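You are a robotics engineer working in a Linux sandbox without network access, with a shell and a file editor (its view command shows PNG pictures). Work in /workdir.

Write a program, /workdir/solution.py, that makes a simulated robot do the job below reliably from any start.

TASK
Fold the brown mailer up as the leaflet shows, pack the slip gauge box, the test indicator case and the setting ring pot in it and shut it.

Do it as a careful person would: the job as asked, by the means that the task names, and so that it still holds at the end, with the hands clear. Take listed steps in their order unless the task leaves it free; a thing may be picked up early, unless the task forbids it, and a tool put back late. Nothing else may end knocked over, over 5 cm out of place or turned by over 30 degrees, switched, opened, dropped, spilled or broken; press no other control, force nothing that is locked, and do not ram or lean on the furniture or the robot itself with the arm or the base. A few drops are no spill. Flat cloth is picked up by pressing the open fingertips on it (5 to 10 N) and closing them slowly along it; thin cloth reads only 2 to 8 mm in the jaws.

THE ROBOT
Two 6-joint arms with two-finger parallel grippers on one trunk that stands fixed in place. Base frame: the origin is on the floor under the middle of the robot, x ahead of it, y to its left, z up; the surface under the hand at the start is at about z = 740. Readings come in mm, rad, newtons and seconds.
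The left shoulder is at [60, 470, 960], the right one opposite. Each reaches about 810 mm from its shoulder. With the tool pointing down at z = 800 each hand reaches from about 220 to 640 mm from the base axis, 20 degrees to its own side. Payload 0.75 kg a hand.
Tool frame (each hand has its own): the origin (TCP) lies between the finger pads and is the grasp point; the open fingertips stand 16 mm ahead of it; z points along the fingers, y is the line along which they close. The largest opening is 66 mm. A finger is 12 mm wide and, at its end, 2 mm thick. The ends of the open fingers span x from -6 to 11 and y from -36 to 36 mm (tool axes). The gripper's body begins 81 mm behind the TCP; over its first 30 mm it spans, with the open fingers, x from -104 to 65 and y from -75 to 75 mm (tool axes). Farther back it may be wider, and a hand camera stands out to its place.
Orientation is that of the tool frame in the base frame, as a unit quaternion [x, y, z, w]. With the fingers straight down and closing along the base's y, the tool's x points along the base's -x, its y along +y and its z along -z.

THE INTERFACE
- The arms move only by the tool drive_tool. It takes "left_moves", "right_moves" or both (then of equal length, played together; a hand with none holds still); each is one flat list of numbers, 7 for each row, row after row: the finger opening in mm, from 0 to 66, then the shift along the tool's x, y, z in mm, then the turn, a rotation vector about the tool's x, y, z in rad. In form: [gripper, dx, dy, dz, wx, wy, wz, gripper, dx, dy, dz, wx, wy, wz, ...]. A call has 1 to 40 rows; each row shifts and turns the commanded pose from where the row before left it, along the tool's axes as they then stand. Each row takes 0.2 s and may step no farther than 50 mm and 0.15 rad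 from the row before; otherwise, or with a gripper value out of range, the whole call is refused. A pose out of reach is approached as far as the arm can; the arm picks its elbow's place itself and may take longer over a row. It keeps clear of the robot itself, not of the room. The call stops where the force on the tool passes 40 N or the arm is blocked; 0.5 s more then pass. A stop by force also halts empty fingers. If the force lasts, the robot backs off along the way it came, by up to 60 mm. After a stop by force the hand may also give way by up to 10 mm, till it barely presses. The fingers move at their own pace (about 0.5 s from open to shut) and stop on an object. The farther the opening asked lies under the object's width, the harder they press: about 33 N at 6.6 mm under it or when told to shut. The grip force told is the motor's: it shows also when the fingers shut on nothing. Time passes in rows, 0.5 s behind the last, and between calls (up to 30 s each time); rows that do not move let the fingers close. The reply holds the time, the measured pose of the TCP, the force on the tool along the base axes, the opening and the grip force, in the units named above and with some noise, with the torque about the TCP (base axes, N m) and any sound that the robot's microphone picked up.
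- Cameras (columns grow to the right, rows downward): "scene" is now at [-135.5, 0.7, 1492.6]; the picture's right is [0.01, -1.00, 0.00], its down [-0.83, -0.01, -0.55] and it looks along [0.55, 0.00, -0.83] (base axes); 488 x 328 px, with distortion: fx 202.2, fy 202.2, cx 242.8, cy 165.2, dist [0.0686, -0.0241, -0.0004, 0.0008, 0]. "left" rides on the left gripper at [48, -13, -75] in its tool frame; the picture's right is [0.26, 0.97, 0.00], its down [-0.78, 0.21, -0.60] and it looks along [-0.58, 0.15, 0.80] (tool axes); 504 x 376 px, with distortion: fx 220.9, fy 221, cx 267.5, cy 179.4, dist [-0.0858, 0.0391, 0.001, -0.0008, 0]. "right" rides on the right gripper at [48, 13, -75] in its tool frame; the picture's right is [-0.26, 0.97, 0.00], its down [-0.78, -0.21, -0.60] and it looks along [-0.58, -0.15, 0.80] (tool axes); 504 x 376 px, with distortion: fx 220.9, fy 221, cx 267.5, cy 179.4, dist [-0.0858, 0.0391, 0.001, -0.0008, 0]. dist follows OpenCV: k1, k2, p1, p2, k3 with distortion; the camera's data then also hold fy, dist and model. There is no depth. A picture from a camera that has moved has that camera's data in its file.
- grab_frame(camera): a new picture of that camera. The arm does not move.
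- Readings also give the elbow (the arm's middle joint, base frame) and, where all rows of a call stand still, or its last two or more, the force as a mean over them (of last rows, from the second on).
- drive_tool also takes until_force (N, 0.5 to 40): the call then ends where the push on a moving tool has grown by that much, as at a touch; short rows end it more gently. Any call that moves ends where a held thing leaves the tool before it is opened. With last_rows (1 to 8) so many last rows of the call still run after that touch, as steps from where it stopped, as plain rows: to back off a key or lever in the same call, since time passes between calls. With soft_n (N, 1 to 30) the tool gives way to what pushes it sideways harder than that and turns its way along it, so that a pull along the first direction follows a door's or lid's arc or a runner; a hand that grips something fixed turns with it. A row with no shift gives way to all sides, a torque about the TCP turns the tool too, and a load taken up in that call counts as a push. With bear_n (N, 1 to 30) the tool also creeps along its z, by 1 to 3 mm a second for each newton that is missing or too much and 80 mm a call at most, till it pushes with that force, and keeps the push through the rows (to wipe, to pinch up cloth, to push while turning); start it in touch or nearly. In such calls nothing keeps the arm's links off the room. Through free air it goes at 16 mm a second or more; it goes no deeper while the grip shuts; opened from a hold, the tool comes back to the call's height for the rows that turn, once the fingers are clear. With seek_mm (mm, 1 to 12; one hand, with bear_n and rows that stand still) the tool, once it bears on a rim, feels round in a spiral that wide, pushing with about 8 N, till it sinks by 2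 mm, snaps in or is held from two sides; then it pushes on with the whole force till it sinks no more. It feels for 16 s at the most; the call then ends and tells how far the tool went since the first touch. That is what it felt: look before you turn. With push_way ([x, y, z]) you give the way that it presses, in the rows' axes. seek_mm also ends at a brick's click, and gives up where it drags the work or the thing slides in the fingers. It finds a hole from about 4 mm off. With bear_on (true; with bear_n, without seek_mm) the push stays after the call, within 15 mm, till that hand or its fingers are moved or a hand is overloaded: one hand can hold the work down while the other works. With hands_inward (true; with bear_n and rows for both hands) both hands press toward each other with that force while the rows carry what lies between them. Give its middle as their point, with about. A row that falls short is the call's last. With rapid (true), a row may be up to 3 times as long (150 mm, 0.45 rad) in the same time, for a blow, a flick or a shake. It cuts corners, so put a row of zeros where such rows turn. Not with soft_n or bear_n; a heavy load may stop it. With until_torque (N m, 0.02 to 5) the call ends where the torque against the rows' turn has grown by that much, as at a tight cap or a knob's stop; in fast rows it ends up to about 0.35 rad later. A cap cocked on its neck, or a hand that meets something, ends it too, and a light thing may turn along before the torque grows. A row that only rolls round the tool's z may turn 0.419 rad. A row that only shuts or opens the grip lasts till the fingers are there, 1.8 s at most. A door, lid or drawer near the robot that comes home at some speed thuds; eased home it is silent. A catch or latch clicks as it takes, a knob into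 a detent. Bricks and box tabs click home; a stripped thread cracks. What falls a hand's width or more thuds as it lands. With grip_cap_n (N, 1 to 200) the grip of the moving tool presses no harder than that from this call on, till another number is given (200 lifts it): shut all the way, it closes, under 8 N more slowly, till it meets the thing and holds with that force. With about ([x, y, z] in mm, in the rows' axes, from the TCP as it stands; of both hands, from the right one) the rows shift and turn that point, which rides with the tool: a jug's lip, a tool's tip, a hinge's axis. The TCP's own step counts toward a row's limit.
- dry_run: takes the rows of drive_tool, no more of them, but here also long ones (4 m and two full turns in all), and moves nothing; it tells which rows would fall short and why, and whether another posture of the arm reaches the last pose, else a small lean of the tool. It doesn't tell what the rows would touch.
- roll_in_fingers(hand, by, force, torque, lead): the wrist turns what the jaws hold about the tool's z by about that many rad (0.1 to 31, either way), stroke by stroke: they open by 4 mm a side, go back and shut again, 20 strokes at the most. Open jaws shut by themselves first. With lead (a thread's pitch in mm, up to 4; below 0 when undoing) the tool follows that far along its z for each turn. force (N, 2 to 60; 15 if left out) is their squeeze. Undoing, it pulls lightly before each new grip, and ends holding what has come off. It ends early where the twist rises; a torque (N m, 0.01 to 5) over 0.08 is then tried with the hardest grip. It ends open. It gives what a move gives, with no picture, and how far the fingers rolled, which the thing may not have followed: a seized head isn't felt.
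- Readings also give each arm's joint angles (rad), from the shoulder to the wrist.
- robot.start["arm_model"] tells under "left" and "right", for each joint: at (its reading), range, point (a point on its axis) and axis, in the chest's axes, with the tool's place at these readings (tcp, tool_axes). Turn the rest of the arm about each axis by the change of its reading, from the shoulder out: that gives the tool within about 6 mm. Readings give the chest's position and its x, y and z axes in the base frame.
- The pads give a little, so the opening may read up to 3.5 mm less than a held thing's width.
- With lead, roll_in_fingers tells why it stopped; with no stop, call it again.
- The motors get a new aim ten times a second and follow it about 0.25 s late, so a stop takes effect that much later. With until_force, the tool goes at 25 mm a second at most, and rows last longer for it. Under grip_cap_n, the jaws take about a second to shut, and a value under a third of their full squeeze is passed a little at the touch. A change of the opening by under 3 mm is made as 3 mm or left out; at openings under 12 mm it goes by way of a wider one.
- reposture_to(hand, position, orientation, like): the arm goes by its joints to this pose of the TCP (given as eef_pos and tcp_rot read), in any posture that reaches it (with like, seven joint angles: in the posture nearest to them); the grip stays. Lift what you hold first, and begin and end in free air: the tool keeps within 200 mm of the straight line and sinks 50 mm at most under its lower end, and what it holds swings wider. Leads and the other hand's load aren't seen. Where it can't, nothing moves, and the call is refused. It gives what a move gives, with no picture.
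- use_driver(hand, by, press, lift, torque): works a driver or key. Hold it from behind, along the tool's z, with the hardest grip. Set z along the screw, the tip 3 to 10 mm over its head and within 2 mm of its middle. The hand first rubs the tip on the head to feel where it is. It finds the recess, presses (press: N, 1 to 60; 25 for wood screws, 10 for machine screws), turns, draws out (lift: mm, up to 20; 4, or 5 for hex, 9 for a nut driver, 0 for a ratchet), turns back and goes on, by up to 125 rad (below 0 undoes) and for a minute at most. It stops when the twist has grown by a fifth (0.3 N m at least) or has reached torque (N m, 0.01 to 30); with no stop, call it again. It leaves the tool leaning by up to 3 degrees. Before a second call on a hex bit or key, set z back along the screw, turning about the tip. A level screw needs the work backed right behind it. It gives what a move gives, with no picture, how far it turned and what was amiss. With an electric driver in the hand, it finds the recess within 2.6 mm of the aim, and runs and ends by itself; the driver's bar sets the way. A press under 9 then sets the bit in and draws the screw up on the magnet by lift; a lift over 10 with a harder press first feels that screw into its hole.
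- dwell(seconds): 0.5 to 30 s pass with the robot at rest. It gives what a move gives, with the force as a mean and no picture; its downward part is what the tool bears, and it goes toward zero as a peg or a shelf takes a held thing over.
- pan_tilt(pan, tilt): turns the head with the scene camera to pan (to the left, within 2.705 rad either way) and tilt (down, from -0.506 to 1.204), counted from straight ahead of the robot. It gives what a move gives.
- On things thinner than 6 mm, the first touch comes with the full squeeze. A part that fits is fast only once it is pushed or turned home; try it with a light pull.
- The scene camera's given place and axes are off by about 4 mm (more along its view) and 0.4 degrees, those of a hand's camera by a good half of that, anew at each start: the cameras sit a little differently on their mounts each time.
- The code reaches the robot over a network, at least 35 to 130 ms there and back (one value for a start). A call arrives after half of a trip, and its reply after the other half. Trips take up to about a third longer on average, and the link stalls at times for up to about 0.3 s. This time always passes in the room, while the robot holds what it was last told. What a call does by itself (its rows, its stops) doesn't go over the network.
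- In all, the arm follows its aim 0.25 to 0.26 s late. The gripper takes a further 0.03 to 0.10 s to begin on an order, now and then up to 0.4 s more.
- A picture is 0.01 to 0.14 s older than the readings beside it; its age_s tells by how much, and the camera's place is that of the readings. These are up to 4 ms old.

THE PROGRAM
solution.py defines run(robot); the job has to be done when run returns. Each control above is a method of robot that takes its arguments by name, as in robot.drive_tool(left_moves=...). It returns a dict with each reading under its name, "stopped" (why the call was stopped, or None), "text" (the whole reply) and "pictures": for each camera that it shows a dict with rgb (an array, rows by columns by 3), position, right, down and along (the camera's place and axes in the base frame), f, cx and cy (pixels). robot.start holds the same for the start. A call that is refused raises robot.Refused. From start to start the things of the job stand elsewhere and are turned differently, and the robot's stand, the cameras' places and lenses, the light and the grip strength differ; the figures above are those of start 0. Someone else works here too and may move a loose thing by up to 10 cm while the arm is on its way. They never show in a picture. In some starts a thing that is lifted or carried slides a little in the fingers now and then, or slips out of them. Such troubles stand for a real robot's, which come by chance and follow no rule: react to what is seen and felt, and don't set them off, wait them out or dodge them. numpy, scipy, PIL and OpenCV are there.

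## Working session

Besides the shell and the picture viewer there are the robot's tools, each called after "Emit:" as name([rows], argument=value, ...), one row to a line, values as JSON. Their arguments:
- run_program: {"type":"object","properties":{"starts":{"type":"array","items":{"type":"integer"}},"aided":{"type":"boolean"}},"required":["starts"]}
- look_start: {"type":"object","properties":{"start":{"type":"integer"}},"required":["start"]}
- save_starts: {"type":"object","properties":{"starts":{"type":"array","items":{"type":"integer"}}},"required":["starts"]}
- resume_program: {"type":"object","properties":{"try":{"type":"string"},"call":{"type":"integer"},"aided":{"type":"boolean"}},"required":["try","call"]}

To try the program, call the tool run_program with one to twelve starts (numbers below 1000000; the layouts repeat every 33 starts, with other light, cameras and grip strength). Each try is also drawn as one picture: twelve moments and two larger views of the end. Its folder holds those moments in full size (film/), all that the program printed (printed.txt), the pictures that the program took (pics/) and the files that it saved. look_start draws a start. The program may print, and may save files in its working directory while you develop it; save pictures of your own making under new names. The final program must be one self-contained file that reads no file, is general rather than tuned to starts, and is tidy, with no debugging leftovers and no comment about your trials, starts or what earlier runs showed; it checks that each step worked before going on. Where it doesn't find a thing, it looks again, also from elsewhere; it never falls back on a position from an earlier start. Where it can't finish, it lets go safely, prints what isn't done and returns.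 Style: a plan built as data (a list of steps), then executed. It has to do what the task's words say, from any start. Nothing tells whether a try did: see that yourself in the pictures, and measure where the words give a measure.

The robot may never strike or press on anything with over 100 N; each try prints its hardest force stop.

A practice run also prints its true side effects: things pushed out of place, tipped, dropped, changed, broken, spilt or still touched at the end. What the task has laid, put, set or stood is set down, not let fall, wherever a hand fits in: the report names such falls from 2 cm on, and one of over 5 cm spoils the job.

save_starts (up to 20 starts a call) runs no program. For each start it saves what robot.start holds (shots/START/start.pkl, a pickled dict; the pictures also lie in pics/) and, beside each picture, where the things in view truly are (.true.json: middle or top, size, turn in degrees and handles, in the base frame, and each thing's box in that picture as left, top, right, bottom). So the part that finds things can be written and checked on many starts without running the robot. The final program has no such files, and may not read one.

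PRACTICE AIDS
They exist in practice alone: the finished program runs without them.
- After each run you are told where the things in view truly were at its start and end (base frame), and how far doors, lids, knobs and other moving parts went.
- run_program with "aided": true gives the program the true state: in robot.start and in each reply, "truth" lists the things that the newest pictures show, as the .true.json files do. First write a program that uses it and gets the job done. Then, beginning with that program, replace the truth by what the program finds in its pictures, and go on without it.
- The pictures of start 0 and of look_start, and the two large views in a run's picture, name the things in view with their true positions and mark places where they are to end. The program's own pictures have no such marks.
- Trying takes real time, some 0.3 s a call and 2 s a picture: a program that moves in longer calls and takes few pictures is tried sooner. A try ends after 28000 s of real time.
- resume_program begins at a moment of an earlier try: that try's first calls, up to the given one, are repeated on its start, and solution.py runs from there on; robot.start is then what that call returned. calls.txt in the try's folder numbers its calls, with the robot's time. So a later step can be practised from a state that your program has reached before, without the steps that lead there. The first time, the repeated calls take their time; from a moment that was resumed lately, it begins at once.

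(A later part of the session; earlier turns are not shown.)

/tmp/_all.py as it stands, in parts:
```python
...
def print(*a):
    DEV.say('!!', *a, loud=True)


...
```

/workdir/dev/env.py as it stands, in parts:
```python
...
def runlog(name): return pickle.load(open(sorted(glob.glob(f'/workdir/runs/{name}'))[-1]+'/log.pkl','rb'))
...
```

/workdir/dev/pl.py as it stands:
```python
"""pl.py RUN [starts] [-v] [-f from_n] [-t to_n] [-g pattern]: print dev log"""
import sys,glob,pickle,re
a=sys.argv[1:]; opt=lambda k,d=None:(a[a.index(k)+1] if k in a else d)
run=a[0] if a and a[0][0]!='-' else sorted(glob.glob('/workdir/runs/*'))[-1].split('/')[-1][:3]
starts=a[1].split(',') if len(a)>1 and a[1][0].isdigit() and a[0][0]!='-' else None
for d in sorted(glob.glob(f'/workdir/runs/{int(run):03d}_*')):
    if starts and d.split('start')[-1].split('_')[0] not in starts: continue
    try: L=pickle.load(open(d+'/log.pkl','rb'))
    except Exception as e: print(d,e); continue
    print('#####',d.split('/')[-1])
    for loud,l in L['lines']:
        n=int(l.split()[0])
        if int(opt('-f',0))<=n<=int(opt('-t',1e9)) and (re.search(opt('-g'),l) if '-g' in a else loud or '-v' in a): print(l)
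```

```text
truly, at the end (base frame, mm): brown mailer left wall top middle [394.0, 24.0, 795.0], turned to 80.3 degrees (shut 90.0, open 0.0); brown mailer right wall top middle [395.0, -167.0, 795.0], turned to 79.9 degrees (shut 90.0, open 0.0); brown mailer left lid wing middle [394.0, 16.0, 773.0], turned to 88.8 degrees (shut 90.0, open 0.0); brown mailer left outer wall middle [394.0, 27.0, 768.0], turned to 89.6 degrees (shut 90.0, open 0.0); brown mailer left inner wall middle [394.0, 20.0, 770.0], turned to 98.8 degrees (shut 90.0, open 0.0); brown mailer right lid wing middle [395.0, -159.0, 773.0], turned to 88.8 degrees (shut 90.0, open 0.0); brown mailer right inner wall middle [395.0, -163.0, 770.0], turned to 99.2 degrees (shut 90.0, open 0.0); brown mailer right outer wall middle [395.0, -170.0, 768.0], turned to 89.6 degrees (shut 90.0, open 0.0); brown mailer lid middle [395.0, -72.0, 792.0], turned to 91.5 degrees (shut 90.0, open 0.0); brown mailer front wall middle [338.0, -72.0, 768.0], turned to 89.4 degrees (shut 90.0, open 0.0); brown mailer tuck flap middle [341.0, -72.0, 767.0], turned to 88.0 degrees (shut 90.0, open 0.0); outgoing tray middle [432.0, 151.0, 747.0], turned -85.0 degrees; brown mailer back wall middle [451.0, -71.0, 768.0], turned to 90.9 degrees (shut 90.0, open 0.0); red banana plug middle [602.0, 195.0, 746.0], turned -90.0 degrees; red banana plug middle [602.0, 235.0, 746.0], turned -90.0 degrees; yellow banana plug middle [602.0, 280.0, 746.0], turned -90.0 degrees
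truly, parts that move: brown mailer left front ear turns from 90 (shut) to 0 (open) degrees: -0 at the start, -0 to 156 on the way, 89.5 at the end; brown mailer left wall top turns from 90 (shut) to 0 (open) degrees: 0 at the start, -0.3 to 98.3 on the way, 80.3 at the end; brown mailer left outer wall turns from 90 (shut) to 0 (open) degrees: -0 at the start, -0 to 90.5 on the way, 89.6 at the end; brown mailer left inner wall turns from 90 (shut) to 0 (open) degrees: 0 at the start, 0 to 109.4 on the way, 98.8 at the end; brown mailer left back ear turns from 90 (shut) to 0 (open) degrees: 0 at the start, -75 to 147 on the way, 89.5 at the end; brown mailer front wall turns from 90 (shut) to 0 (open) degrees: 0 at the start, 0 to 91 on the way, 89.4 at the end; brown mailer back wall turns from 90 (shut) to 0 (open) degrees: -0 at the start, -0 to 161.2 on the way, 90.9 at the end; brown mailer left lid wing turns from 90 (shut) to 0 (open) degrees: 0 at the start, -0.6 to 119.7 on the way, 88.8 at the end

start 65: the program ran to its end; ended at 955 s after 520 calls; force stops 0; side effects: parcel tray was pushed out of place; picture: runs/079_start65/film.png
truly, at the start (base frame, mm): brown mailer middle [353.0, -146.0, 741.0], turned -138.0 degrees; slip gauge box middle [575.0, 93.0, 754.0], turned -99.0 degrees; brown mailer inside top [356.0, -149.0, 743.0], turned -138.0 degrees; test indicator case middle [497.0, 111.0, 754.0], turned -108.0 degrees; setting ring pot middle [421.0, 128.0, 754.0], turned -103.0 degrees; brown mailer back wall middle [409.0, -207.0, 741.0], turned to -0.0 degrees (shut 90.0, open 0.0); outgoing tray middle [497.0, 111.0, 747.0], turned -103.0 degrees; brown mailer left front ear middle [387.0, -5.0, 741.0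], turned to -0.0 degrees (shut 90.0, open 0.0); brown mailer right back ear middle [320.0, -287.0, 741.0], turned to 0.0 degrees (shut 90.0, open 0.0); brown mailer right outer wall middle [261.0, -230.0, 741.0], turned to -0.0 degrees (shut 90.0, open 0.0); brown mailer lid middle [464.0, -267.0, 741.0], turned to -0.0 degrees (shut 90.0, open 0.0); brown mailer front wall middle [298.0, -85.0, 741.0], turned to 0.0 degrees (shut 90.0, open 0.0); brown mailer left back ear middle [497.0, -126.0, 741.0], turned to 0.0 degrees (shut 90.0, open 0.0); red banana plug middle [502.0, 245.0, 746.0], turned -90.0 degrees; brown mailer left outer wall middle [446.0, -62.0, 741.0], turned to -0.0 degrees (shut 90.0, open 0.0); brown mailer right wall top middle [239.0, -250.0, 741.0], turned to 0.0 degrees (shut 90.0, open 0.0)
truly, at the end (base frame, mm): brown mailer middle [409.0, -14.0, 741.0], turned -90.0 degrees; slip gauge box middle [415.0, -74.0, 753.0], turned -178.0 degrees; brown mailer inside top [413.0, -14.0, 743.0], turned -90.0 degrees; test indicator case middle [414.0, 35.0, 753.0], turned 179.0 degrees; setting ring pot middle [408.0, -19.0, 753.0], turned 146.0 degrees; brown mailer right lid wing middle [466.0, -121.0, 851.0], turned to -0.7 degrees (shut 90.0, open 0.0); brown mailer left lid wing middle [466.0, 92.0, 851.0], turned to 0.1 degrees (shut 90.0, open 0.0); brown mailer tuck flap middle [447.0, -14.0, 918.0], turned to 52.1 degrees (shut 90.0, open 0.0); brown mailer right wall top middle [409.0, -109.0, 795.0], turned to 80.1 degrees (shut 90.0, open 0.0); brown mailer left wall top middle [410.0, 81.0, 795.0], turned to 80.2 degrees (shut 90.0, open 0.0); brown mailer lid middle [466.0, -15.0, 849.0], turned to 0.9 degrees (shut 90.0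, open 0.0); brown mailer right inner wall middle [409.0, -106.0, 770.0], turned to 99.0 degrees (shut 90.0, open 0.0); brown mailer right outer wall middle [409.0, -113.0, 768.0], turned to 89.6 degrees (shut 90.0, open 0.0); brown mailer left inner wall middle [410.0, 77.0, 770.0], turned to 98.9 degrees (shut 90.0, open 0.0); brown mailer left outer wall middle [410.0, 84.0, 768.0], turned to 89.5 degrees (shut 90.0, open 0.0); brown mailer front wall middle [353.0, -14.0, 768.0], turned to 90.0 degrees (shut 90.0, open 0.0)
truly, parts that move: brown mailer back wall turns from 90 (shut) to 0 (open) degrees: -0 at the start, -0 to 161.1 on the way, 89.5 at the end; brown mailer left front ear turns from 90 (shut) to 0 (open) degrees: -0 at the start, -0 to 153.6 on the way, 89.5 at the end; brown mailer right back ear turns from 90 (shut) to 0 (open) degrees: 0 at the start, -74.7 to 150.7 on the way, 89.5 at the end; brown mailer right outer wall turns from 90 (shut) to 0 (open) degrees: -0 at the start, -0 to 90.5 on the way, 89.6 at the end; brown mailer lid turns from 90 (shut) to 0 (open) degrees: -0 at the start, -0 to 1.7 on the way, 0.9 at the end; brown mailer front wall turns from 90 (shut) to 0 (open) degrees: 0 at the start, 0 to 91.5 on the way, 90 at the end; brown mailer left back ear turns from 90 (shut) to 0 (open) degrees: 0 at the start, -74.7 to 150.4 on the way, 89.5 at the end; brown mailer left outer wall turns from 90 (shut) to 0 (open) degrees: -0 at the start, -0.1 to 90.5 on the way, 89.5 at the end

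start 36: the program ran to its end; ended at 1038 s after 589 calls; force stops 1, the hardest at 40 N; side effects: none; picture: runs/079_start36/film.png
truly, at the start (base frame, mm): brown mailer middle [360.0, -369.0, 741.0], turned -96.0 degrees; slip gauge box middle [526.0, 2.0, 754.0], turned -90.0 degrees; brown mailer inside top [364.0, -369.0, 743.0], turned -96.0 degrees; test indicator case middle [446.0, 7.0, 754.0], turned -99.0 degrees; setting ring pot middle [369.0, 13.0, 754.0], turned -94.0 degrees; outgoing tray middle [446.0, 7.0, 747.0], turned -94.0 degrees; brown mailer left inner wall middle [378.0, -185.0, 741.0], turned to 0.0 degrees (shut 90.0, open 0.0); brown mailer back wall middle [443.0, -377.0, 741.0], turned to -0.0 degrees (shut 90.0, open 0.0); brown mailer left wall top middle [375.0, -215.0, 741.0], turned to 0.0 degrees (shut 90.0, open 0.0); brown mailer left front ear middle [290.0, -242.0, 741.0], turned to -0.0 degrees (shut 90.0, open 0.0); brown mailer right back ear middle [429.0, -496.0, 741.0], turned to 0.0 degrees (shut 90.0, open 0.0); brown mailer right outer wall middle [348.0, -493.0, 741.0], turned to -0.0 degrees (shut 90.0, open 0.0); brown mailer lid middle [524.0, -385.0, 741.0], turned to -0.0 degrees (shut 90.0, open 0.0); brown mailer left outer wall middle [372.0, -244.0, 741.0], turned to -0.0 degrees (shut 90.0, open 0.0); brown mailer front wall middle [278.0, -361.0, 741.0], turned to 0.0 degrees (shut 90.0, open 0.0); brown mailer right wall top middle [345.0, -523.0, 741.0], turned to 0.0 degrees (shut 90.0, open 0.0)
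truly, at the end (base frame, mm): brown mailer left wall top middle [401.0, -117.0, 795.0], turned to 79.3 degrees (shut 90.0, open 0.0); brown mailer right wall top middle [403.0, -308.0, 795.0], turned to 79.9 degrees (shut 90.0, open 0.0); brown mailer left lid wing middle [401.0, -125.0, 773.0], turned to 88.8 degrees (shut 90.0, open 0.0); brown mailer left outer wall middle [401.0, -114.0, 768.0], turned to 89.6 degrees (shut 90.0, open 0.0); brown mailer left inner wall middle [401.0, -121.0, 770.0], turned to 99.8 degrees (shut 90.0, open 0.0); brown mailer right lid wing middle [403.0, -300.0, 773.0], turned to 88.8 degrees (shut 90.0, open 0.0); brown mailer right inner wall middle [403.0, -304.0, 770.0], turned to 99.2 degrees (shut 90.0, open 0.0); brown mailer right outer wall middle [403.0, -311.0, 768.0], turned to 89.6 degrees (shut 90.0, open 0.0); brown mailer lid middle [403.0, -213.0, 792.0], turned to 91.4 degrees (shut 90.0, open 0.0); brown mailer front wall middle [345.0, -213.0, 768.0], turned to 89.4 degrees (shut 90.0, open 0.0); brown mailer tuck flap middle [348.0, -213.0, 767.0], turned to 88.1 degrees (shut 90.0, open 0.0); outgoing tray middle [443.0, 9.0, 747.0], turned -94.0 degrees; brown mailer back wall middle [458.0, -212.0, 768.0], turned to 91.0 degrees (shut 90.0, open 0.0); red banana plug middle [502.0, 145.0, 746.0], turned -90.0 degrees; red banana plug middle [502.0, 185.0, 746.0], turned -90.0 degrees; yellow banana plug middle [502.0, 230.0, 746.0], turned -90.0 degrees
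truly, parts that move: brown mailer left inner wall turns from 90 (shut) to 0 (open) degrees: 0 at the start, -0.1 to 111 on the way, 99.8 at the end; brown mailer back wall turns from 90 (shut) to 0 (open) degrees: -0 at the start, -0 to 161.2 on the way, 91 at the end; brown mailer left wall top turns from 90 (shut) to 0 (open) degrees: 0 at the start, -0.3 to 98.5 on the way, 79.3 at the end; brown mailer left front ear turns from 90 (shut) to 0 (open) degrees: -0 at the start, -0 to 154.2 on the way, 89.5 at the end; brown mailer right back ear turns from 90 (shut) to 0 (open) degrees: 0 at the start, -41.8 to 147.5 on the way, 89.5 at the end; brown mailer right outer wall turns from 90 (shut) to 0 (open) degrees: -0 at the start, -0.1 to 90.5 on the way, 89.6 at the end; brown mailer lid turns from 90 (shut) to 0 (open) degrees: -0 at the start, -0.1 to 91.5 on the way, 91.4 at the end; brown mailer left outer wall turns from 90 (shut) to 0 (open) degrees: -0 at the start, -0 to 90.5 on the way, 89.6 at the end

start 39: the program ran to its end; ended at 371 s after 230 calls; force stops 1, the hardest at 48 N; side effects: parcel tray was pushed out of place; picture: runs/079_start39/film.png
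truly, at the start (base frame, mm): brown mailer middle [312.0, -312.0, 741.0], turned -107.0 degrees; slip gauge box middle [437.0, 12.0, 754.0], turned -91.0 degrees; brown mailer inside top [316.0, -313.0, 743.0], turned -107.0 degrees; test indicator case middle [358.0, 19.0, 754.0], turned -100.0 degrees; setting ring pot middle [280.0, 26.0, 754.0], turned -95.0 degrees; outgoing tray middle [358.0, 19.0, 747.0], turned -95.0 degrees; brown mailer right back ear middle [356.0, -450.0, 741.0], turned to 0.0 degrees (shut 90.0, open 0.0); brown mailer back wall middle [392.0, -336.0, 741.0], turned to -0.0 degrees (shut 90.0, open 0.0); brown mailer right outer wall middle [276.0, -432.0, 741.0], turned to -0.0 degrees (shut 90.0, open 0.0); brown mailer left inner wall middle [365.0, -136.0, 741.0], turned to 0.0 degrees (shut 90.0, open 0.0); brown mailer right wall top middle [267.0, -460.0, 741.0], turned to 0.0 degrees (shut 90.0, open 0.0); brown mailer right lid wing middle [440.0, -461.0, 741.0], turned to 0.0 degrees (shut 90.0, open 0.0); brown mailer left wall top middle [356.0, -164.0, 741.0], turned to 0.0 degrees (shut 90.0, open 0.0); brown mailer lid middle [469.0, -359.0, 741.0], turned to -0.0 degrees (shut 90.0, open 0.0); brown mailer right inner wall middle [259.0, -488.0, 741.0], turned to 0.0 degrees (shut 90.0, open 0.0); brown mailer front wall middle [233.0, -288.0, 741.0], turned to 0.0 degrees (shut 90.0, open 0.0)
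truly, at the end (base frame, mm): brown mailer middle [396.0, -15.0, 742.0], turned -157.0 degrees; slip gauge box middle [359.0, 327.0, 754.0], turned -86.0 degrees; brown mailer inside top [398.0, -19.0, 743.0], turned -157.0 degrees; test indicator case middle [279.0, 327.0, 754.0], turned -95.0 degrees; brown mailer right back ear middle [318.0, -137.0, 742.0], turned to 0.1 degrees (shut 90.0, open 0.0); brown mailer right lid wing middle [363.0, -209.0, 742.0], turned to 0.0 degrees (shut 90.0, open 0.0); brown mailer front wall middle [364.0, 61.0, 742.0], turned to 0.0 degrees (shut 90.0, open 0.0); red banana plug middle [452.0, 147.0, 746.0], turned -89.0 degrees; brown mailer right outer wall middle [281.0, -63.0, 742.0], turned to 0.0 degrees (shut 90.0, open 0.0); brown mailer back wall middle [428.0, -92.0, 742.0], turned to -0.0 degrees (shut 90.0, open 0.0); brown mailer right wall top middle [253.0, -75.0, 742.0], turned to 0.0 degrees (shut 90.0, open 0.0); brown mailer lid middle [460.0, -167.0, 742.0], turned to 0.0 degrees (shut 90.0, open 0.0); red banana plug middle [452.0, 185.0, 746.0], turned -90.0 degrees; brown mailer left front ear middle [475.0, 107.0, 742.0], turned to 0.0 degrees (shut 90.0, open 0.0); brown mailer right front ear middle [254.0, 14.0, 742.0], turned to 0.1 degrees (shut 90.0, open 0.0); brown mailer right inner wall middle [226.0, -86.0, 742.0], turned to 0.0 degrees (shut 90.0, open 0.0)
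truly, parts that move: brown mailer right back ear turns from 90 (shut) to 0 (open) degrees: 0 at the start, 0 to 0.1 on the way, 0.1 at the end; brown mailer back wall turns from 90 (shut) to 0 (open) degrees: -0 at the start, -0 to -0 on the way, -0 at the end; brown mailer right outer wall turns from 90 (shut) to 0 (open) degrees: -0 at the start, -0 to 0.1 on the way, 0 at the end; brown mailer left inner wall turns from 90 (shut) to 0 (open) degrees: 0 at the start, 0 to 0.2 on the way, 0.2 at the end; brown mailer right wall top turns from 90 (shut) to 0 (open) degrees: 0 at the start, 0 to 0 on the way, 0 at the end; brown mailer right lid wing turns from 90 (shut) to 0 (open) degrees: 0 at the start, 0 to 0.2 on the way, 0 at the end; brown mailer left wall top turns from 90 (shut) to 0 (open) degrees: 0 at the start, -0.2 to 0.1 on the way, -0.1 at the end; brown mailer lid turns from 90 (shut) to 0 (open) degrees: -0 at the start, -0 to -0 on the way, 0 at the end

start 42: the program ran to its end; ended at 992 s after 566 calls; force stops 1, the hardest at 40 N; side effects: none; picture: runs/079_start42/film.png
truly, at the start (base frame, mm): brown mailer middle [352.0, -125.0, 741.0], turned -106.0 degrees; slip gauge box middle [554.0, 211.0, 754.0], turned -91.0 degrees; brown mailer inside top [356.0, -126.0, 743.0], turned -106.0 degrees; test indicator case middle [474.0, 218.0, 754.0], turned -100.0 degrees; setting ring pot middle [396.0, 224.0, 754.0], turned -95.0 degrees; brown mailer front wall middle [272.0, -103.0, 741.0], turned to 0.0 degrees (shut 90.0, open 0.0); outgoing tray middle [474.0, 218.0, 747.0], turned -95.0 degrees; brown mailer left front ear middle [306.0, 12.0, 741.0], turned to -0.0 degrees (shut 90.0, open 0.0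); brown mailer left outer wall middle [386.0, -5.0, 741.0], turned to -0.0 degrees (shut 90.0, open 0.0); brown mailer left inner wall middle [403.0, 52.0, 741.0], turned to 0.0 degrees (shut 90.0, open 0.0); brown mailer left wall top middle [394.0, 24.0, 741.0], turned to 0.0 degrees (shut 90.0, open 0.0); brown mailer right front ear middle [240.0, -218.0, 741.0], turned to -0.0 degrees (shut 90.0, open 0.0); brown mailer back wall middle [432.0, -148.0, 741.0], turned to -0.0 degrees (shut 90.0, open 0.0); brown mailer right outer wall middle [318.0, -246.0, 741.0], turned to -0.0 degrees (shut 90.0, open 0.0); brown mailer left back ear middle [463.0, -33.0, 741.0], turned to 0.0 degrees (shut 90.0, open 0.0); brown mailer right wall top middle [309.0, -274.0, 741.0], turned to 0.0 degrees (shut 90.0, open 0.0)
truly, at the end (base frame, mm): brown mailer left wall top middle [408.0, 81.0, 795.0], turned to 79.8 degrees (shut 90.0, open 0.0); brown mailer right wall top middle [398.0, -109.0, 795.0], turned to 79.9 degrees (shut 90.0, open 0.0); brown mailer left lid wing middle [408.0, 73.0, 773.0], turned to 88.8 degrees (shut 90.0, open 0.0); brown mailer right lid wing middle [398.0, -101.0, 773.0], turned to 88.8 degrees (shut 90.0, open 0.0); brown mailer left inner wall middle [408.0, 77.0, 770.0], turned to 99.3 degrees (shut 90.0, open 0.0); brown mailer left outer wall middle [408.0, 84.0, 768.0], turned to 89.6 degrees (shut 90.0, open 0.0); brown mailer right outer wall middle [397.0, -112.0, 768.0], turned to 89.6 degrees (shut 90.0, open 0.0); brown mailer right inner wall middle [398.0, -105.0, 770.0], turned to 99.3 degrees (shut 90.0, open 0.0); brown mailer lid middle [404.0, -14.0, 792.0], turned to 91.4 degrees (shut 90.0, open 0.0); brown mailer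 front wall middle [346.0, -11.0, 768.0], turned to 89.4 degrees (shut 90.0, open 0.0); brown mailer tuck flap middle [349.0, -11.0, 767.0], turned to 88.0 degrees (shut 90.0, open 0.0); brown mailer back wall middle [459.0, -17.0, 768.0], turned to 91.0 degrees (shut 90.0, open 0.0); outgoing tray middle [477.0, 218.0, 747.0], turned -97.0 degrees; red banana plug middle [552.0, 345.0, 746.0], turned -90.0 degrees; red banana plug middle [552.0, 385.0, 746.0], turned -90.0 degrees; black banana plug middle [552.0, -425.0, 746.0], turned -90.0 degrees
truly, parts that move: brown mailer front wall turns from 90 (shut) to 0 (open) degrees: 0 at the start, 0 to 91.4 on the way, 89.4 at the end; brown mailer left front ear turns from 90 (shut) to 0 (open) degrees: -0 at the start, -0 to 156.2 on the way, 89.5 at the end; brown mailer left outer wall turns from 90 (shut) to 0 (open) degrees: -0 at the start, -0.3 to 90.5 on the way, 89.6 at the end; brown mailer left inner wall turns from 90 (shut) to 0 (open) degrees: 0 at the start, 0 to 109.9 on the way, 99.3 at the end; brown mailer left wall top turns from 90 (shut) to 0 (open) degrees: 0 at the start, -0.3 to 99 on the way, 79.8 at the end; brown mailer right front ear turns from 90 (shut) to 0 (open) degrees: -0 at the start, -0 to 156.4 on the way, 89.5 at the end; brown mailer back wall turns from 90 (shut) to 0 (open) degrees: -0 at the start, -0 to 161.4 on the way, 91 at the end; brown mailer right outer wall turns from 90 (shut) to 0 (open) degrees: -0 at the start, -0 to 90.5 on the way, 89.6 at the end

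start 44: the program ran to its end; ended at 1027 s after 571 calls; force stops 0; side effects: none; picture: runs/079_start44/film.png
truly, at the start (base frame, mm): brown mailer middle [460.0, -291.0, 741.0], turned -176.0 degrees; slip gauge box middle [500.0, 44.0, 754.0], turned -84.0 degrees; brown mailer inside top [460.0, -295.0, 743.0], turned -176.0 degrees; test indicator case middle [420.0, 42.0, 754.0], turned -93.0 degrees; setting ring pot middle [342.0, 40.0, 754.0], turned -88.0 degrees; outgoing tray middle [420.0, 42.0, 747.0], turned -88.0 degrees; brown mailer right outer wall middle [335.0, -299.0, 741.0], turned to -0.0 degrees (shut 90.0, open 0.0); brown mailer right wall top middle [305.0, -301.0, 741.0], turned to 0.0 degrees (shut 90.0, open 0.0); brown mailer right front ear middle [335.0, -217.0, 741.0], turned to -0.0 degrees (shut 90.0, open 0.0); brown mailer right inner wall middle [276.0, -303.0, 741.0], turned to 0.0 degrees (shut 90.0, open 0.0); brown mailer right back ear middle [345.0, -380.0, 741.0], turned to 0.0 degrees (shut 90.0, open 0.0); red banana plug middle [552.0, 145.0, 746.0], turned -90.0 degrees; brown mailer front wall middle [454.0, -209.0, 741.0], turned to 0.0 degrees (shut 90.0, open 0.0); red banana plug middle [552.0, 185.0, 746.0], turned -90.0 degrees; brown mailer back wall middle [465.0, -374.0, 741.0], turned to -0.0 degrees (shut 90.0, open 0.0); brown mailer right lid wing middle [364.0, -463.0, 741.0], turned to 0.0 degrees (shut 90.0, open 0.0)
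truly, at the end (base frame, mm): brown mailer left wall top middle [390.0, -76.0, 795.0], turned to 80.2 degrees (shut 90.0, open 0.0); brown mailer right wall top middle [393.0, -266.0, 795.0], turned to 79.3 degrees (shut 90.0, open 0.0); brown mailer right lid wing middle [393.0, -258.0, 773.0], turned to 88.8 degrees (shut 90.0, open 0.0); brown mailer left lid wing middle [390.0, -84.0, 773.0], turned to 88.8 degrees (shut 90.0, open 0.0); brown mailer left outer wall middle [390.0, -72.0, 768.0], turned to 89.6 degrees (shut 90.0, open 0.0); brown mailer left inner wall middle [390.0, -80.0, 770.0], turned to 98.9 degrees (shut 90.0, open 0.0); brown mailer right inner wall middle [393.0, -262.0, 770.0], turned to 99.8 degrees (shut 90.0, open 0.0); brown mailer right outer wall middle [393.0, -269.0, 768.0], turned to 89.6 degrees (shut 90.0, open 0.0); brown mailer lid middle [392.0, -171.0, 792.0], turned to 91.1 degrees (shut 90.0, open 0.0); brown mailer front wall middle [335.0, -172.0, 768.0], turned to 89.2 degrees (shut 90.0, open 0.0); brown mailer tuck flap middle [338.0, -172.0, 767.0], turned to 88.4 degrees (shut 90.0, open 0.0); outgoing tray middle [421.0, 50.0, 747.0], turned -88.0 degrees; brown mailer back wall middle [447.0, -170.0, 768.0], turned to 91.2 degrees (shut 90.0, open 0.0); red banana plug middle [552.0, 145.0, 746.0], turned -90.0 degrees; red banana plug middle [552.0, 185.0, 746.0], turned -90.0 degrees; yellow banana plug middle [552.0, 230.0, 746.0], turned -90.0 degrees
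truly, parts that move: brown mailer right outer wall turns from 90 (shut) to 0 (open) degrees: -0 at the start, -0 to 90.5 on the way, 89.6 at the end; brown mailer right wall top turns from 90 (shut) to 0 (open) degrees: 0 at the start, -0.1 to 98.9 on the way, 79.3 at the end; brown mailer right front ear turns from 90 (shut) to 0 (open) degrees: -0 at the start, -0 to 154.7 on the way, 89.5 at the end; brown mailer right inner wall turns from 90 (shut) to 0 (open) degrees: 0 at the start, 0 to 110.7 on the way, 99.8 at the end; brown mailer right back ear turns from 90 (shut) to 0 (open) degrees: 0 at the start, -42.9 to 153 on the way, 89.5 at the end; brown mailer front wall turns from 90 (shut) to 0 (open) degrees: 0 at the start, 0 to 91.4 on the way, 89.2 at the end; brown mailer back wall turns from 90 (shut) to 0 (open) degrees: -0 at the start, -0 to 161.5 on the way, 91.2 at the end; brown mailer right lid wing turns from 90 (shut) to 0 (open) degrees: 0 at the start, -1.4 to 117 on the way, 88.8 at the end

start 47: the program ran to its end; ended at 1029 s after 553 calls; force stops 0; side effects: parcel tray was pushed out of place; picture: runs/079_start47/film.png
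truly, at the start (base frame, mm): brown mailer middle [339.0, -64.0, 741.0], turned -86.0 degrees; slip gauge box middle [423.0, 226.0, 754.0], turned 83.0 degrees; brown mailer inside top [343.0, -64.0, 743.0], turned -86.0 degrees; test indicator case middle [502.0, 211.0, 754.0], turned 74.0 degrees; setting ring pot middle [579.0, 197.0, 754.0], turned 79.0 degrees; brown mailer front wall middle [256.0, -69.0, 741.0], turned to 0.0 degrees (shut 90.0, open 0.0); red banana plug middle [502.0, 345.0, 746.0], turned -90.0 degrees; red banana plug middle [502.0, 385.0, 746.0], turned -90.0 degrees; brown mailer left front ear middle [249.0, 50.0, 741.0], turned to -0.0 degrees (shut 90.0, open 0.0); brown mailer left outer wall middle [330.0, 61.0, 741.0], turned to -0.0 degrees (shut 90.0, open 0.0); yellow banana plug middle [502.0, 430.0, 746.0], turned -90.0 degrees; brown mailer back wall middle [422.0, -58.0, 741.0], turned to -0.0 degrees (shut 90.0, open 0.0); brown mailer left wall top middle [328.0, 91.0, 741.0], turned to 0.0 degrees (shut 90.0, open 0.0); brown mailer right front ear middle [265.0, -189.0, 741.0], turned to -0.0 degrees (shut 90.0, open 0.0); yellow banana plug middle [502.0, 470.0, 746.0], turned -90.0 degrees; brown mailer right outer wall middle [347.0, -189.0, 741.0], turned to -0.0 degrees (shut 90.0, open 0.0)
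truly, at the end (base frame, mm): brown mailer middle [411.0, -17.0, 741.0], turned -90.0 degrees; slip gauge box middle [418.0, -75.0, 753.0], turned 0.0 degrees; brown mailer inside top [415.0, -17.0, 743.0], turned -90.0 degrees; test indicator case middle [414.0, 35.0, 753.0], turned -2.0 degrees; setting ring pot middle [409.0, -21.0, 753.0], turned -1.0 degrees; brown mailer left lid wing middle [468.0, 89.0, 851.0], turned to 0.1 degrees (shut 90.0, open 0.0); brown mailer tuck flap middle [450.0, -18.0, 919.0], turned to 51.1 degrees (shut 90.0, open 0.0); brown mailer right lid wing middle [467.0, -124.0, 851.0], turned to -0.3 degrees (shut 90.0, open 0.0); brown mailer left wall top middle [411.0, 78.0, 795.0], turned to 79.4 degrees (shut 90.0, open 0.0); brown mailer right wall top middle [410.0, -112.0, 795.0], turned to 80.1 degrees (shut 90.0, open 0.0); brown mailer lid middle [468.0, -18.0, 849.0], turned to 0.2 degrees (shut 90.0, open 0.0); brown mailer left inner wall middle [411.0, 74.0, 770.0], turned to 99.7 degrees (shut 90.0, open 0.0); brown mailer left outer wall middle [411.0, 81.0, 768.0], turned to 89.6 degrees (shut 90.0, open 0.0); brown mailer right inner wall middle [410.0, -109.0, 770.0], turned to 99.0 degrees (shut 90.0, open 0.0); brown mailer right outer wall middle [410.0, -116.0, 768.0], turned to 89.6 degrees (shut 90.0, open 0.0); brown mailer front wall middle [354.0, -17.0, 768.0], turned to 89.8 degrees (shut 90.0, open 0.0)
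truly, parts that move: brown mailer front wall turns from 90 (shut) to 0 (open) degrees: 0 at the start, 0 to 91 on the way, 89.8 at the end; brown mailer left front ear turns from 90 (shut) to 0 (open) degrees: -0 at the start, -0 to 155 on the way, 89.5 at the end; brown mailer left outer wall turns from 90 (shut) to 0 (open) degrees: -0 at the start, -0 to 90.5 on the way, 89.6 at the end; brown mailer back wall turns from 90 (shut) to 0 (open) degrees: -0 at the start, -0 to 160.9 on the way, 89.6 at the end; brown mailer left wall top turns from 90 (shut) to 0 (open) degrees: 0 at the start, -0.2 to 97.7 on the way, 79.4 at the end; brown mailer right front ear turns from 90 (shut) to 0 (open) degrees: -0 at the start, -0 to 152.8 on the way, 89.5 at the end; brown mailer right outer wall turns from 90 (shut) to 0 (open) degrees: -0 at the start, -0.1 to 90.5 on the way, 89.6 at the end; brown mailer left back ear turns from 90 (shut) to 0 (open) degrees: 0 at the start, -74.2 to 150.9 on the way, 89.5 at the end
```

```bash
cd /workdir; python3 dev/pl.py 079 -g '!!|Trace' | sed -E 's/Not done.*//' | cut -c1-200
```

```text
##### 079_start36
105 !! slide the blank between the hands: stopped in row 17 (left hand): the force on the tool passed its limit at 40 N (the readings are from after the stop)
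589 !! The mailer is folded, packed and shut.
##### 079_start39
200 !! slide the blank between the hands: stopped in row 32 (right hand): the force on the tool passed its limit at 48 N (the readings are from after the stop)
230 !! Stopped (slide the blank between the hands). 
##### 079_start42
535 !! slide the tray back: stopped in row 2 (left hand): the force on the tool passed its limit at 40 N (the readings are from after the stop)
566 !! The mailer is folded, packed and shut.
##### 079_start44
571 !! The mailer is folded, packed and shut.
##### 079_start47
553 !! Stopped (bring the box to the middle). 
##### 079_start55
603 !! The mailer is folded, packed and shut.
##### 079_start56
544 !! Stopped (bring the box to the middle). 
##### 079_start58
526 !! Stopped (bring the box to the middle). 
##### 079_start60
419 !! Stopped (bring the box to the middle). 
##### 079_start62
572 !! The mailer is folded, packed and shut.
##### 079_start63
607 !! The mailer is folded, packed and shut.
##### 079_start65
520 !! Stopped (bring the box to the middle). 
```

```bash
cd /workdir && python3 dev/pl.py 079 60 -v -f 355 | sed -E 's/ (lfe|rfe|lo|lt|li|ro|rt|ri|lbe|rbe|T|F|B)=[-0-9]+//g' | cut -c1-150; python3 dev/pl.py 079 -g 'shifted' | sed -E 's/ (lfe|rfe|lo|lt|li|ro|rt|ri|lbe|rbe|T|F|B)=[-0-9]+//g' | awk '/#####/{printf "\n%s ",$2;next}{printf "%s %s %s |",$1,$5,$8}'
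```

```text
##### 079_start60
355  rock l -90,-0,12 e7,-0,1 F4,2,9 g8.6 box6,5,-1 t0
356  rock l -89,-2,11 e2,-2,-0 F8,4,4 g8.6 box5,5,0 t0
357  rock l -90,-2,11 e6,-2,0 F0,-1,12 g8.6 box5,4,0 t0 heard: click, click
358  rock l -90,-3,10 e2,-3,-1 F6,3,0 g8.3 box5,4,0 t0
369 look [410.5 -86.3 -90.6] err [ 2.1 -1.   0.4] [94. 90. 92.] | err
369 == bring the box to the middle  t=660
372 glance [ 1.9 -0.   0.3] [97.] 414 true [-2.1  1.  -0.4]
374  shifted l -103,-1,16 e-1,-1,-4 F1,3,-2 g65.9 box2,15,-1 t0
381 look [411.8 -17.3 -90.4] err [ 2.3 -1.   0.6] [93. 90. 86.] | err
381 == bring the box to the middle 1 t=694
384 glance [3.  0.2 0.1] [94.] 398 true [-2.3  1.  -0.6]
386  shifted l -104,0,16 e-2,0,-4 F1,2,-2 g65.9 box0,15,0 t0
393 look [411.9 -16.2 -90.2] err [ 2.5 -0.9 -0.2] [92. 93. 87.] | err
393 == bring the box to the middle 2 t=725
396 glance [ 3.1  0.5 -0. ] [96.] 380 true [-2.5  0.9  0.2]
398  shifted l -103,0,16 e-1,0,-4 F1,2,-2 g65.9 box1,15,0 t0
405 look [411.8 -16.6 -90.2] err [ 2.4 -0.3 -0.2] [93. 92. 87.] | err
405 == bring the box to the middle 3 t=757
408 glance [2.9 0.2 0.1] [96.] 393 true [-2.4  0.3  0.2]
410  shifted l -103,0,16 e-1,0,-4 F0,0,-1 g65.9 box1,15,0 t0
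417 look [412.1 -16.8 -90. ] err [ 2.7 -0.5 -0. ] [94. 91. 87.] | err
419 !! Stopped (bring the box to the middle). Not done: bring the box to the middle; pack the slip gauge box; pack the test indicator case; pack the s
419 real 1130 s, cpu 19 s, pics 108

079_start36 392 e-2,-3,-2 box-0,12,-0 |565 e-5,2,-5 box-203,3,-2 |
079_start39 
079_start42 362 e-3,-1,-4 box-0,12,1 |
079_start44 373 e-2,-1,-3 box-0,11,0 |546 e-5,2,-3 box-165,3,-3 |
079_start47 375 e-1,2,-3 box0,15,-1 |387 e-2,4,-4 box-1,15,-0 |399 e-1,5,-3 box-1,15,-0 |508 e-2,4,-4 box-2,18,-0 |520 e-2,3,-6 box-1,18,-0 |532 e-2,7,-4 box-1,18,-0 |544 e-1,7,-6 box-1,18,-0 |
079_start55 402 e-2,0,-2 box1,13,1 |578 e-5,1,-4 box-78,9,-0 |
079_start56 390 e-2,-1,-2 box0,12,0 |499 e-3,0,-4 box-1,15,0 |511 e-3,2,-3 box-1,15,0 |523 e-3,3,-4 box-1,15,0 |535 e-3,4,-3 box-1,15,0 |
079_start58 372 e-1,-2,-4 box1,12,-1 |481 e-1,2,-4 box2,14,-1 |493 e-0,1,-3 box2,14,-1 |505 e-0,1,-3 box2,14,-1 |517 e-0,1,-4 box2,14,-1 |
079_start60 374 e-1,-1,-4 box2,15,-1 |386 e-2,0,-4 box0,15,0 |398 e-1,0,-4 box1,15,0 |410 e-1,0,-4 box1,15,0 |
079_start62 375 e-1,-3,-3 box2,13,-0 |548 e-4,4,-3 box-29,-1,-4 |
079_start63 410 e-2,-0,-7 box-0,12,0 |583 e-5,1,-4 box-61,4,-3 |
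079_start65 366 e-3,-1,-1 box1,14,-0 |475 e-4,1,-2 box-1,17,-0 |487 e-4,1,-2 box-1,17,-0 |499 e-4,1,-2 box-1,17,-0 |511 e-5,2,-1 box-2,17,-0 |
```

```bash
cd /workdir && python3 dev/pl.py 079 39 -v -f 60 | grep -v ' cal '| cut -c1-170; python3 dev/pl.py 079 36 -v -f 90 -t 120 | cut -c1-170;  python3 dev/pl.py 079 42 -v -f 525 | cut -c1-150
```

```text
##### 079_start39
61 look [ 312.3 -316.4 -107. ] err [ 1.2 -1.6 -0. ] [93. 94. 95.]  | err 
61 == find the things more exactly  t=113
66 survey [360.3  17.  174.5] 0.74 [358.0, 19.0, 747.0]
72 look [ 312.3 -316.5 -107. ] err [ 1.2 -1.7 -0. ] [93. 94. 93.]  | err 
72 == slide the tray aside  t=128
74 tray [360.3  17.  174.5] 0.74 [358.0, 19.0, 747.0]
79  slid l -668,-235,5 e1,4,-0 F1,3,-5 g2.4 box-1,-2,0 t0 
83 tray [282.3 324.  180. ] 0.34 [280.0, 325.0, 747.0]
89 look [ 312.1 -316.4 -107. ] err [ 1.  -1.6 -0. ] [93. 94. 95.]  | err 
89 == slide the blank between the hands  t=158
91 glance [-0.3  0.8  0. ] [93.] 163 true [-1.   1.6  0. ]
94  dragged r -157,49,6 e4,3,0 F5,-3,16 g0.0 box-134,-0,-1 t0 
101 look [ 353.2 -187.8 -108.7] err [ 2.  -1.  -0.7] [94. 93. 96.]  | err 
101 == slide the blank between the hands 1 t=174
104 glance [0.8 0.5 0.2] [94.] 238 true [-2.   1.   0.7]
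107  dragged r 102,33,6 e-1,-0,0 F-0,-0,0 g0.0 box13,-57,11 t0 
114 look [ 296.8 -182.4  -98.1] err [ 1.7  0.4 -0.2] [95. 92. 91.]  | err 
114 == slide the blank between the hands 2 t=192
117 glance [-0.6  0.6  0.1] [95.] 164 true [-1.7 -0.4  0.2]
120  dragged r 25,66,2 e14,7,-3 F8,3,12 g0.0 box-126,62,-45 t0 
127 look [ 377.9  -59.5 -145.6] err [ 3.8 -0.7 -0.6] [96. 93. 99.]  | err 
127 == slide the blank between the hands 3 t=213
130 glance [-0.7  2.3 -0. ] [96.] 181 true [-3.8  0.7  0.6]
134  dragged r 30,192,4 e0,2,-1 F-1,2,12 g0.0 box-50,-12,1 t0 
141 look [ 415.2  -22.8 -145.3] err [ 3.1 -1.  -0.3] [95. 91. 91.]  | err 
141 == slide the blank between the hands 4 t=236
144 glance [-0.5  2.3  0.1] [97.] 200 true [-3.1  1.   0.3]
147  dragged r 263,181,5 e-0,1,0 F-0,0,-1 g0.0 box26,73,-18 t0 
154 look [437.  -98.7 196.9] err [ 1.8 -0.9 -0.1] [96. 93. 91.]  | err 
154 == slide the blank between the hands 5 t=256
157 glance [1.8 1.5 0.2] [98.] 243 true [-1.8  0.9  0.1]
160  dragged r 30,152,6 e2,2,-0 F-1,1,11 g0.0 box31,-67,6 t0 
167 look [ 390.6  -44.2 -157.2] err [ 2.5 -1.4 -0.2] [96. 93. 96.]  | err 
167 == slide the blank between the hands 6 t=275
170 glance [0.4 2.4 0.2] [96.] 201 true [-2.5  1.4  0.2]
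173  dragged r -54,163,6 e3,3,-0 F4,1,14 g0.0 box-28,-17,1 t0 
180 look [ 413.1  -18.2 -156.7] err [ 3.  -1.4 -0.7] [96. 92. 96.]  | err 
180 == slide the blank between the hands 7 t=297
183 glance [0.2 2.2 0.1] [96.] 191 true [-3.   1.4  0.7]
187  dragged r -10,184,6 e3,4,-0 F5,1,14 g0.0 box4,-6,7 t0 
194 look [ 410.   -15.4 -150.4] err [ 2.9 -0.6 -0.4] [94. 91. 90.]  | err 
194 == slide the blank between the hands 8 t=321
197 glance [-0.1  2.3  0.1] [94.] 208 true [-2.9  0.6  0.4]
200 !! slide the blank between the hands: stopped in row 32 (right hand): the force on the tool passed its limit at 48 N (the readings are from after the stop)
200  trouble l 26,0,11 e0,0,0 F1,-3,2 g0.0 box19,78,-28 t0 
200  trouble r 235,198,4 e0,0,0 F-1,-0,0 g0.0 box19,78,-28 t0 
215 look [ 434.7  -94.8 -178.2] err [ 2.6 -2.  -0.2] [95. 97. 95.]  | err 
215 == slide the blank between the hands 9 t=348
218 glance [ 1.9  2.3 -0. ] [96.] 211 true [-2.6  2.   0.2]
221  dragged r -47,129,6 e1,4,-0 F2,1,14 g0.0 box37,-77,21 t0 
228 look [ 398.3  -18.6 -157.4] err [ 3.1 -0.8 -0.4] [96. 93. 96.]  | err 
230 !! Stopped (slide the blank between the hands). Not done: slide the blank between the hands; get to know the arms at the site; break the front and back creases; stand
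230 real 566 s, cpu 14 s, pics 72
##### 079_start36
92  dragged r 119,-81,7 e1,5,2 F2,-0,3 g0.0 box-50,-79,3 t0 
99 look [ 318.7 -166.3  -95. ] err [ 2.  -0.5 -0.1] [92. 86. 85.]  | err 
99 == slide the blank between the hands 2 t=165
102 glance [1.1 0.6 0.1] [93.] 214 true [-2.   0.5  0.1]
105 !! slide the blank between the hands: stopped in row 17 (left hand): the force on the tool passed its limit at 40 N (the readings are from after the stop)
105  trouble l -215,160,3 e0,0,0 F1,3,4 g0.0 box-58,8,-26 t0 
105  trouble r 99,120,8 e0,0,0 F0,-1,2 g0.0 box-58,8,-26 t0 
120 look [ 334.1 -109.3 -121.7] err [ 2.4 -0.6 -0.8] [91. 89. 78.]  | err 
120 == slide the blank between the hands 3 t=190
##### 079_start42
530 look [401.8 -11.1 -93.1] err [ 0.4 -0.4 -0.7] [96. 98. 99.] F=89 B=91 L=91 T=88 lfe=90 lbe=90 lw=89 lo=90 lt=80 li=99 rfe=90 rbe=90 rw=89 ro=90 rt
530 == slide the tray back  t=944
532 tray [364. 360. 180.] 0.82 [373.0, 356.0, 747.0]
535 !! slide the tray back: stopped in row 2 (left hand): the force on the tool passed its limit at 40 N (the readings are from after the stop)
535  trouble l -438,-65,4 e0,0,0 F-1,-2,7 g27.7 box-0,-0,1 t0 F=89 B=91 L=91 T=88 lw=89 lt=80 li=99 rw=89 ro=90 rt=80 ri=99
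535  trouble r 134,-20,215 e0,0,0 F-1,1,1 g65.9 box-0,-0,1 t0 F=89 B=91 L=91 T=88 lw=89 lt=80 li=99 rw=89 ro=90 rt=80 ri=99
549 look [401.1 -11.3 -93. ] err [-0.3 -0.6 -0.6] [97. 99. 96.] F=89 B=91 L=91 T=88 lfe=90 lbe=90 lw=89 lo=90 lt=80 li=99 rfe=90 rbe=90 rw=89 ro=90 rt
549 == slide the tray back 1 t=965
551 tray [364.  355.3 180. ] 0.82 [374.0, 353.0, 747.0]
556  slid l -306,58,5 e-0,-1,-1 F-2,-3,1 g2.5 box-1,0,1 t0 F=89 L=91 lw=89 lo=90 lt=80 li=99 rw=89 ro=90 rt=80 ri=99
560 tray [470.  222.3 174.5] 0.89 [477.0, 218.0, 747.0]
566 look [400.9 -12.  -93.1] err [-0.5 -1.4 -0.7] [ 96. 100.  98.] F=89 B=91 L=91 T=88 lfe=90 lbe=90 lw=89 lo=90 lt=80 li=99 rfe=90 rbe=90 rw=89 ro=90
566 !! The mailer is folded, packed and shut.
566 real 1493 s, cpu 21 s, pics 137
```

```bash
cd /workdir && cat > /tmp/a.py <<'E'
exec(open('/workdir/dev/env.py').read())
for name,a,b in (('079_start60',372,387),('079_start47',517,521)):
  L=runlog(name)
  for n,name,k,r,*_ in L['log']:
    if a<=n<=b and name=='drive_tool':
        print(n,len(k.get('left_moves',[]))//7,r['left_eef_pos'],r['left_wrist_force'],r['right_eef_pos'],r['right_wrist_force'],r['left_grip_width'],[ (t['centre'],t['yaw']) for t in r.get('truth') or [] if t['name']=='brown mailer'])
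E
python3 /tmp/a.py; ls runs/079_start60/film
```

```text
373 6 [427.3, 34.3, 781.4] [-2.8, 4.2, 1.7] [420.7, -203.3, 773.7] [-2.7, -2.0, 1.7] 65.9 [([411.0, -84.0, 741.0], -90.0)]
374 14 [408.1, 104.1, 778.9] [3.1, -0.6, -2.1] [403.7, -133.2, 771.2] [-0.6, -1.4, 1.9] 65.9 [([412.0, -15.0, 741.0], -90.0)]
375 3 [408.8, 140.5, 816.9] [2.4, -2.5, -2.6] [403.3, -165.4, 804.8] [1.5, 1.7, -3.5] 65.9 [([412.0, -14.0, 741.0], -90.0)]
376 26 [366.6, 126.6, 974.5] [-2.1, 2.1, 0.1] [402.4, -165.8, 805.5] [1.4, 2.1, -2.5] 65.9 [([412.0, -14.0, 741.0], -90.0)]
377 0 [367.2, 125.3, 974.8] [-1.9, 1.1, 0.4] [368.6, -147.7, 973.1] [-2.4, -1.7, -0.7] 65.9 [([412.0, -14.0, 741.0], -90.0)]
382 26 [426.2, 138.9, 819.1] [-1.9, 1.1, 0.7] [369.6, -146.2, 973.4] [-1.3, -0.7, 1.0] 65.9 [([412.0, -14.0, 741.0], -90.0)]
383 0 [428.0, 138.5, 818.2] [-1.1, 0.5, 0.8] [418.8, -167.0, 809.4] [-3.0, -1.1, 1.2] 65.9 [([412.0, -14.0, 741.0], -90.0)]
385 6 [429.4, 103.0, 782.0] [-2.4, 4.8, 1.9] [421.1, -134.1, 772.2] [-2.2, -3.1, 1.8] 65.9 [([412.0, -15.0, 741.0], -90.0)]
386 9 [409.2, 105.0, 778.6] [2.0, -0.9, -1.8] [404.3, -132.2, 771.3] [1.8, 0.5, -2.4] 65.9 [([412.0, -13.0, 741.0], -89.0)]
387 3 [408.4, 140.2, 815.8] [2.4, -1.5, -2.1] [404.0, -166.6, 808.9] [2.4, 1.5, -2.3] 65.9 [([412.0, -13.0, 741.0], -89.0)]
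517 0 [411.4, 127.0, 803.1] [-1.7, 1.5, 1.1] [405.3, -161.6, 809.5] [-2.7, -1.3, 1.4] 65.9 [([411.0, -16.0, 741.0], -90.0)]
519 6 [410.0, 93.6, 767.4] [-2.5, 4.6, 1.4] [407.1, -125.7, 772.1] [-1.8, -4.4, 1.2] 65.9 [([411.0, -17.0, 741.0], -90.0)]
520 9 [389.2, 94.3, 762.7] [1.3, -0.1, -2.5] [386.9, -125.4, 769.9] [0.6, -0.9, -1.2] 65.9 [([411.0, -17.0, 741.0], -90.0)]
521 3 [389.4, 128.1, 802.8] [3.4, -2.2, -3.5] [386.5, -160.2, 807.0] [2.3, 1.4, -2.2] 65.9 [([411.0, -17.0, 741.0], -90.0)]
00_0s.png
01_71s.png
02_114s.png
03_186s.png
04_280s.png
05_398s.png
06_461s.png
07_540s.png
08_609s.png
09_707s.png
10_757s.png
11_792s.png
```

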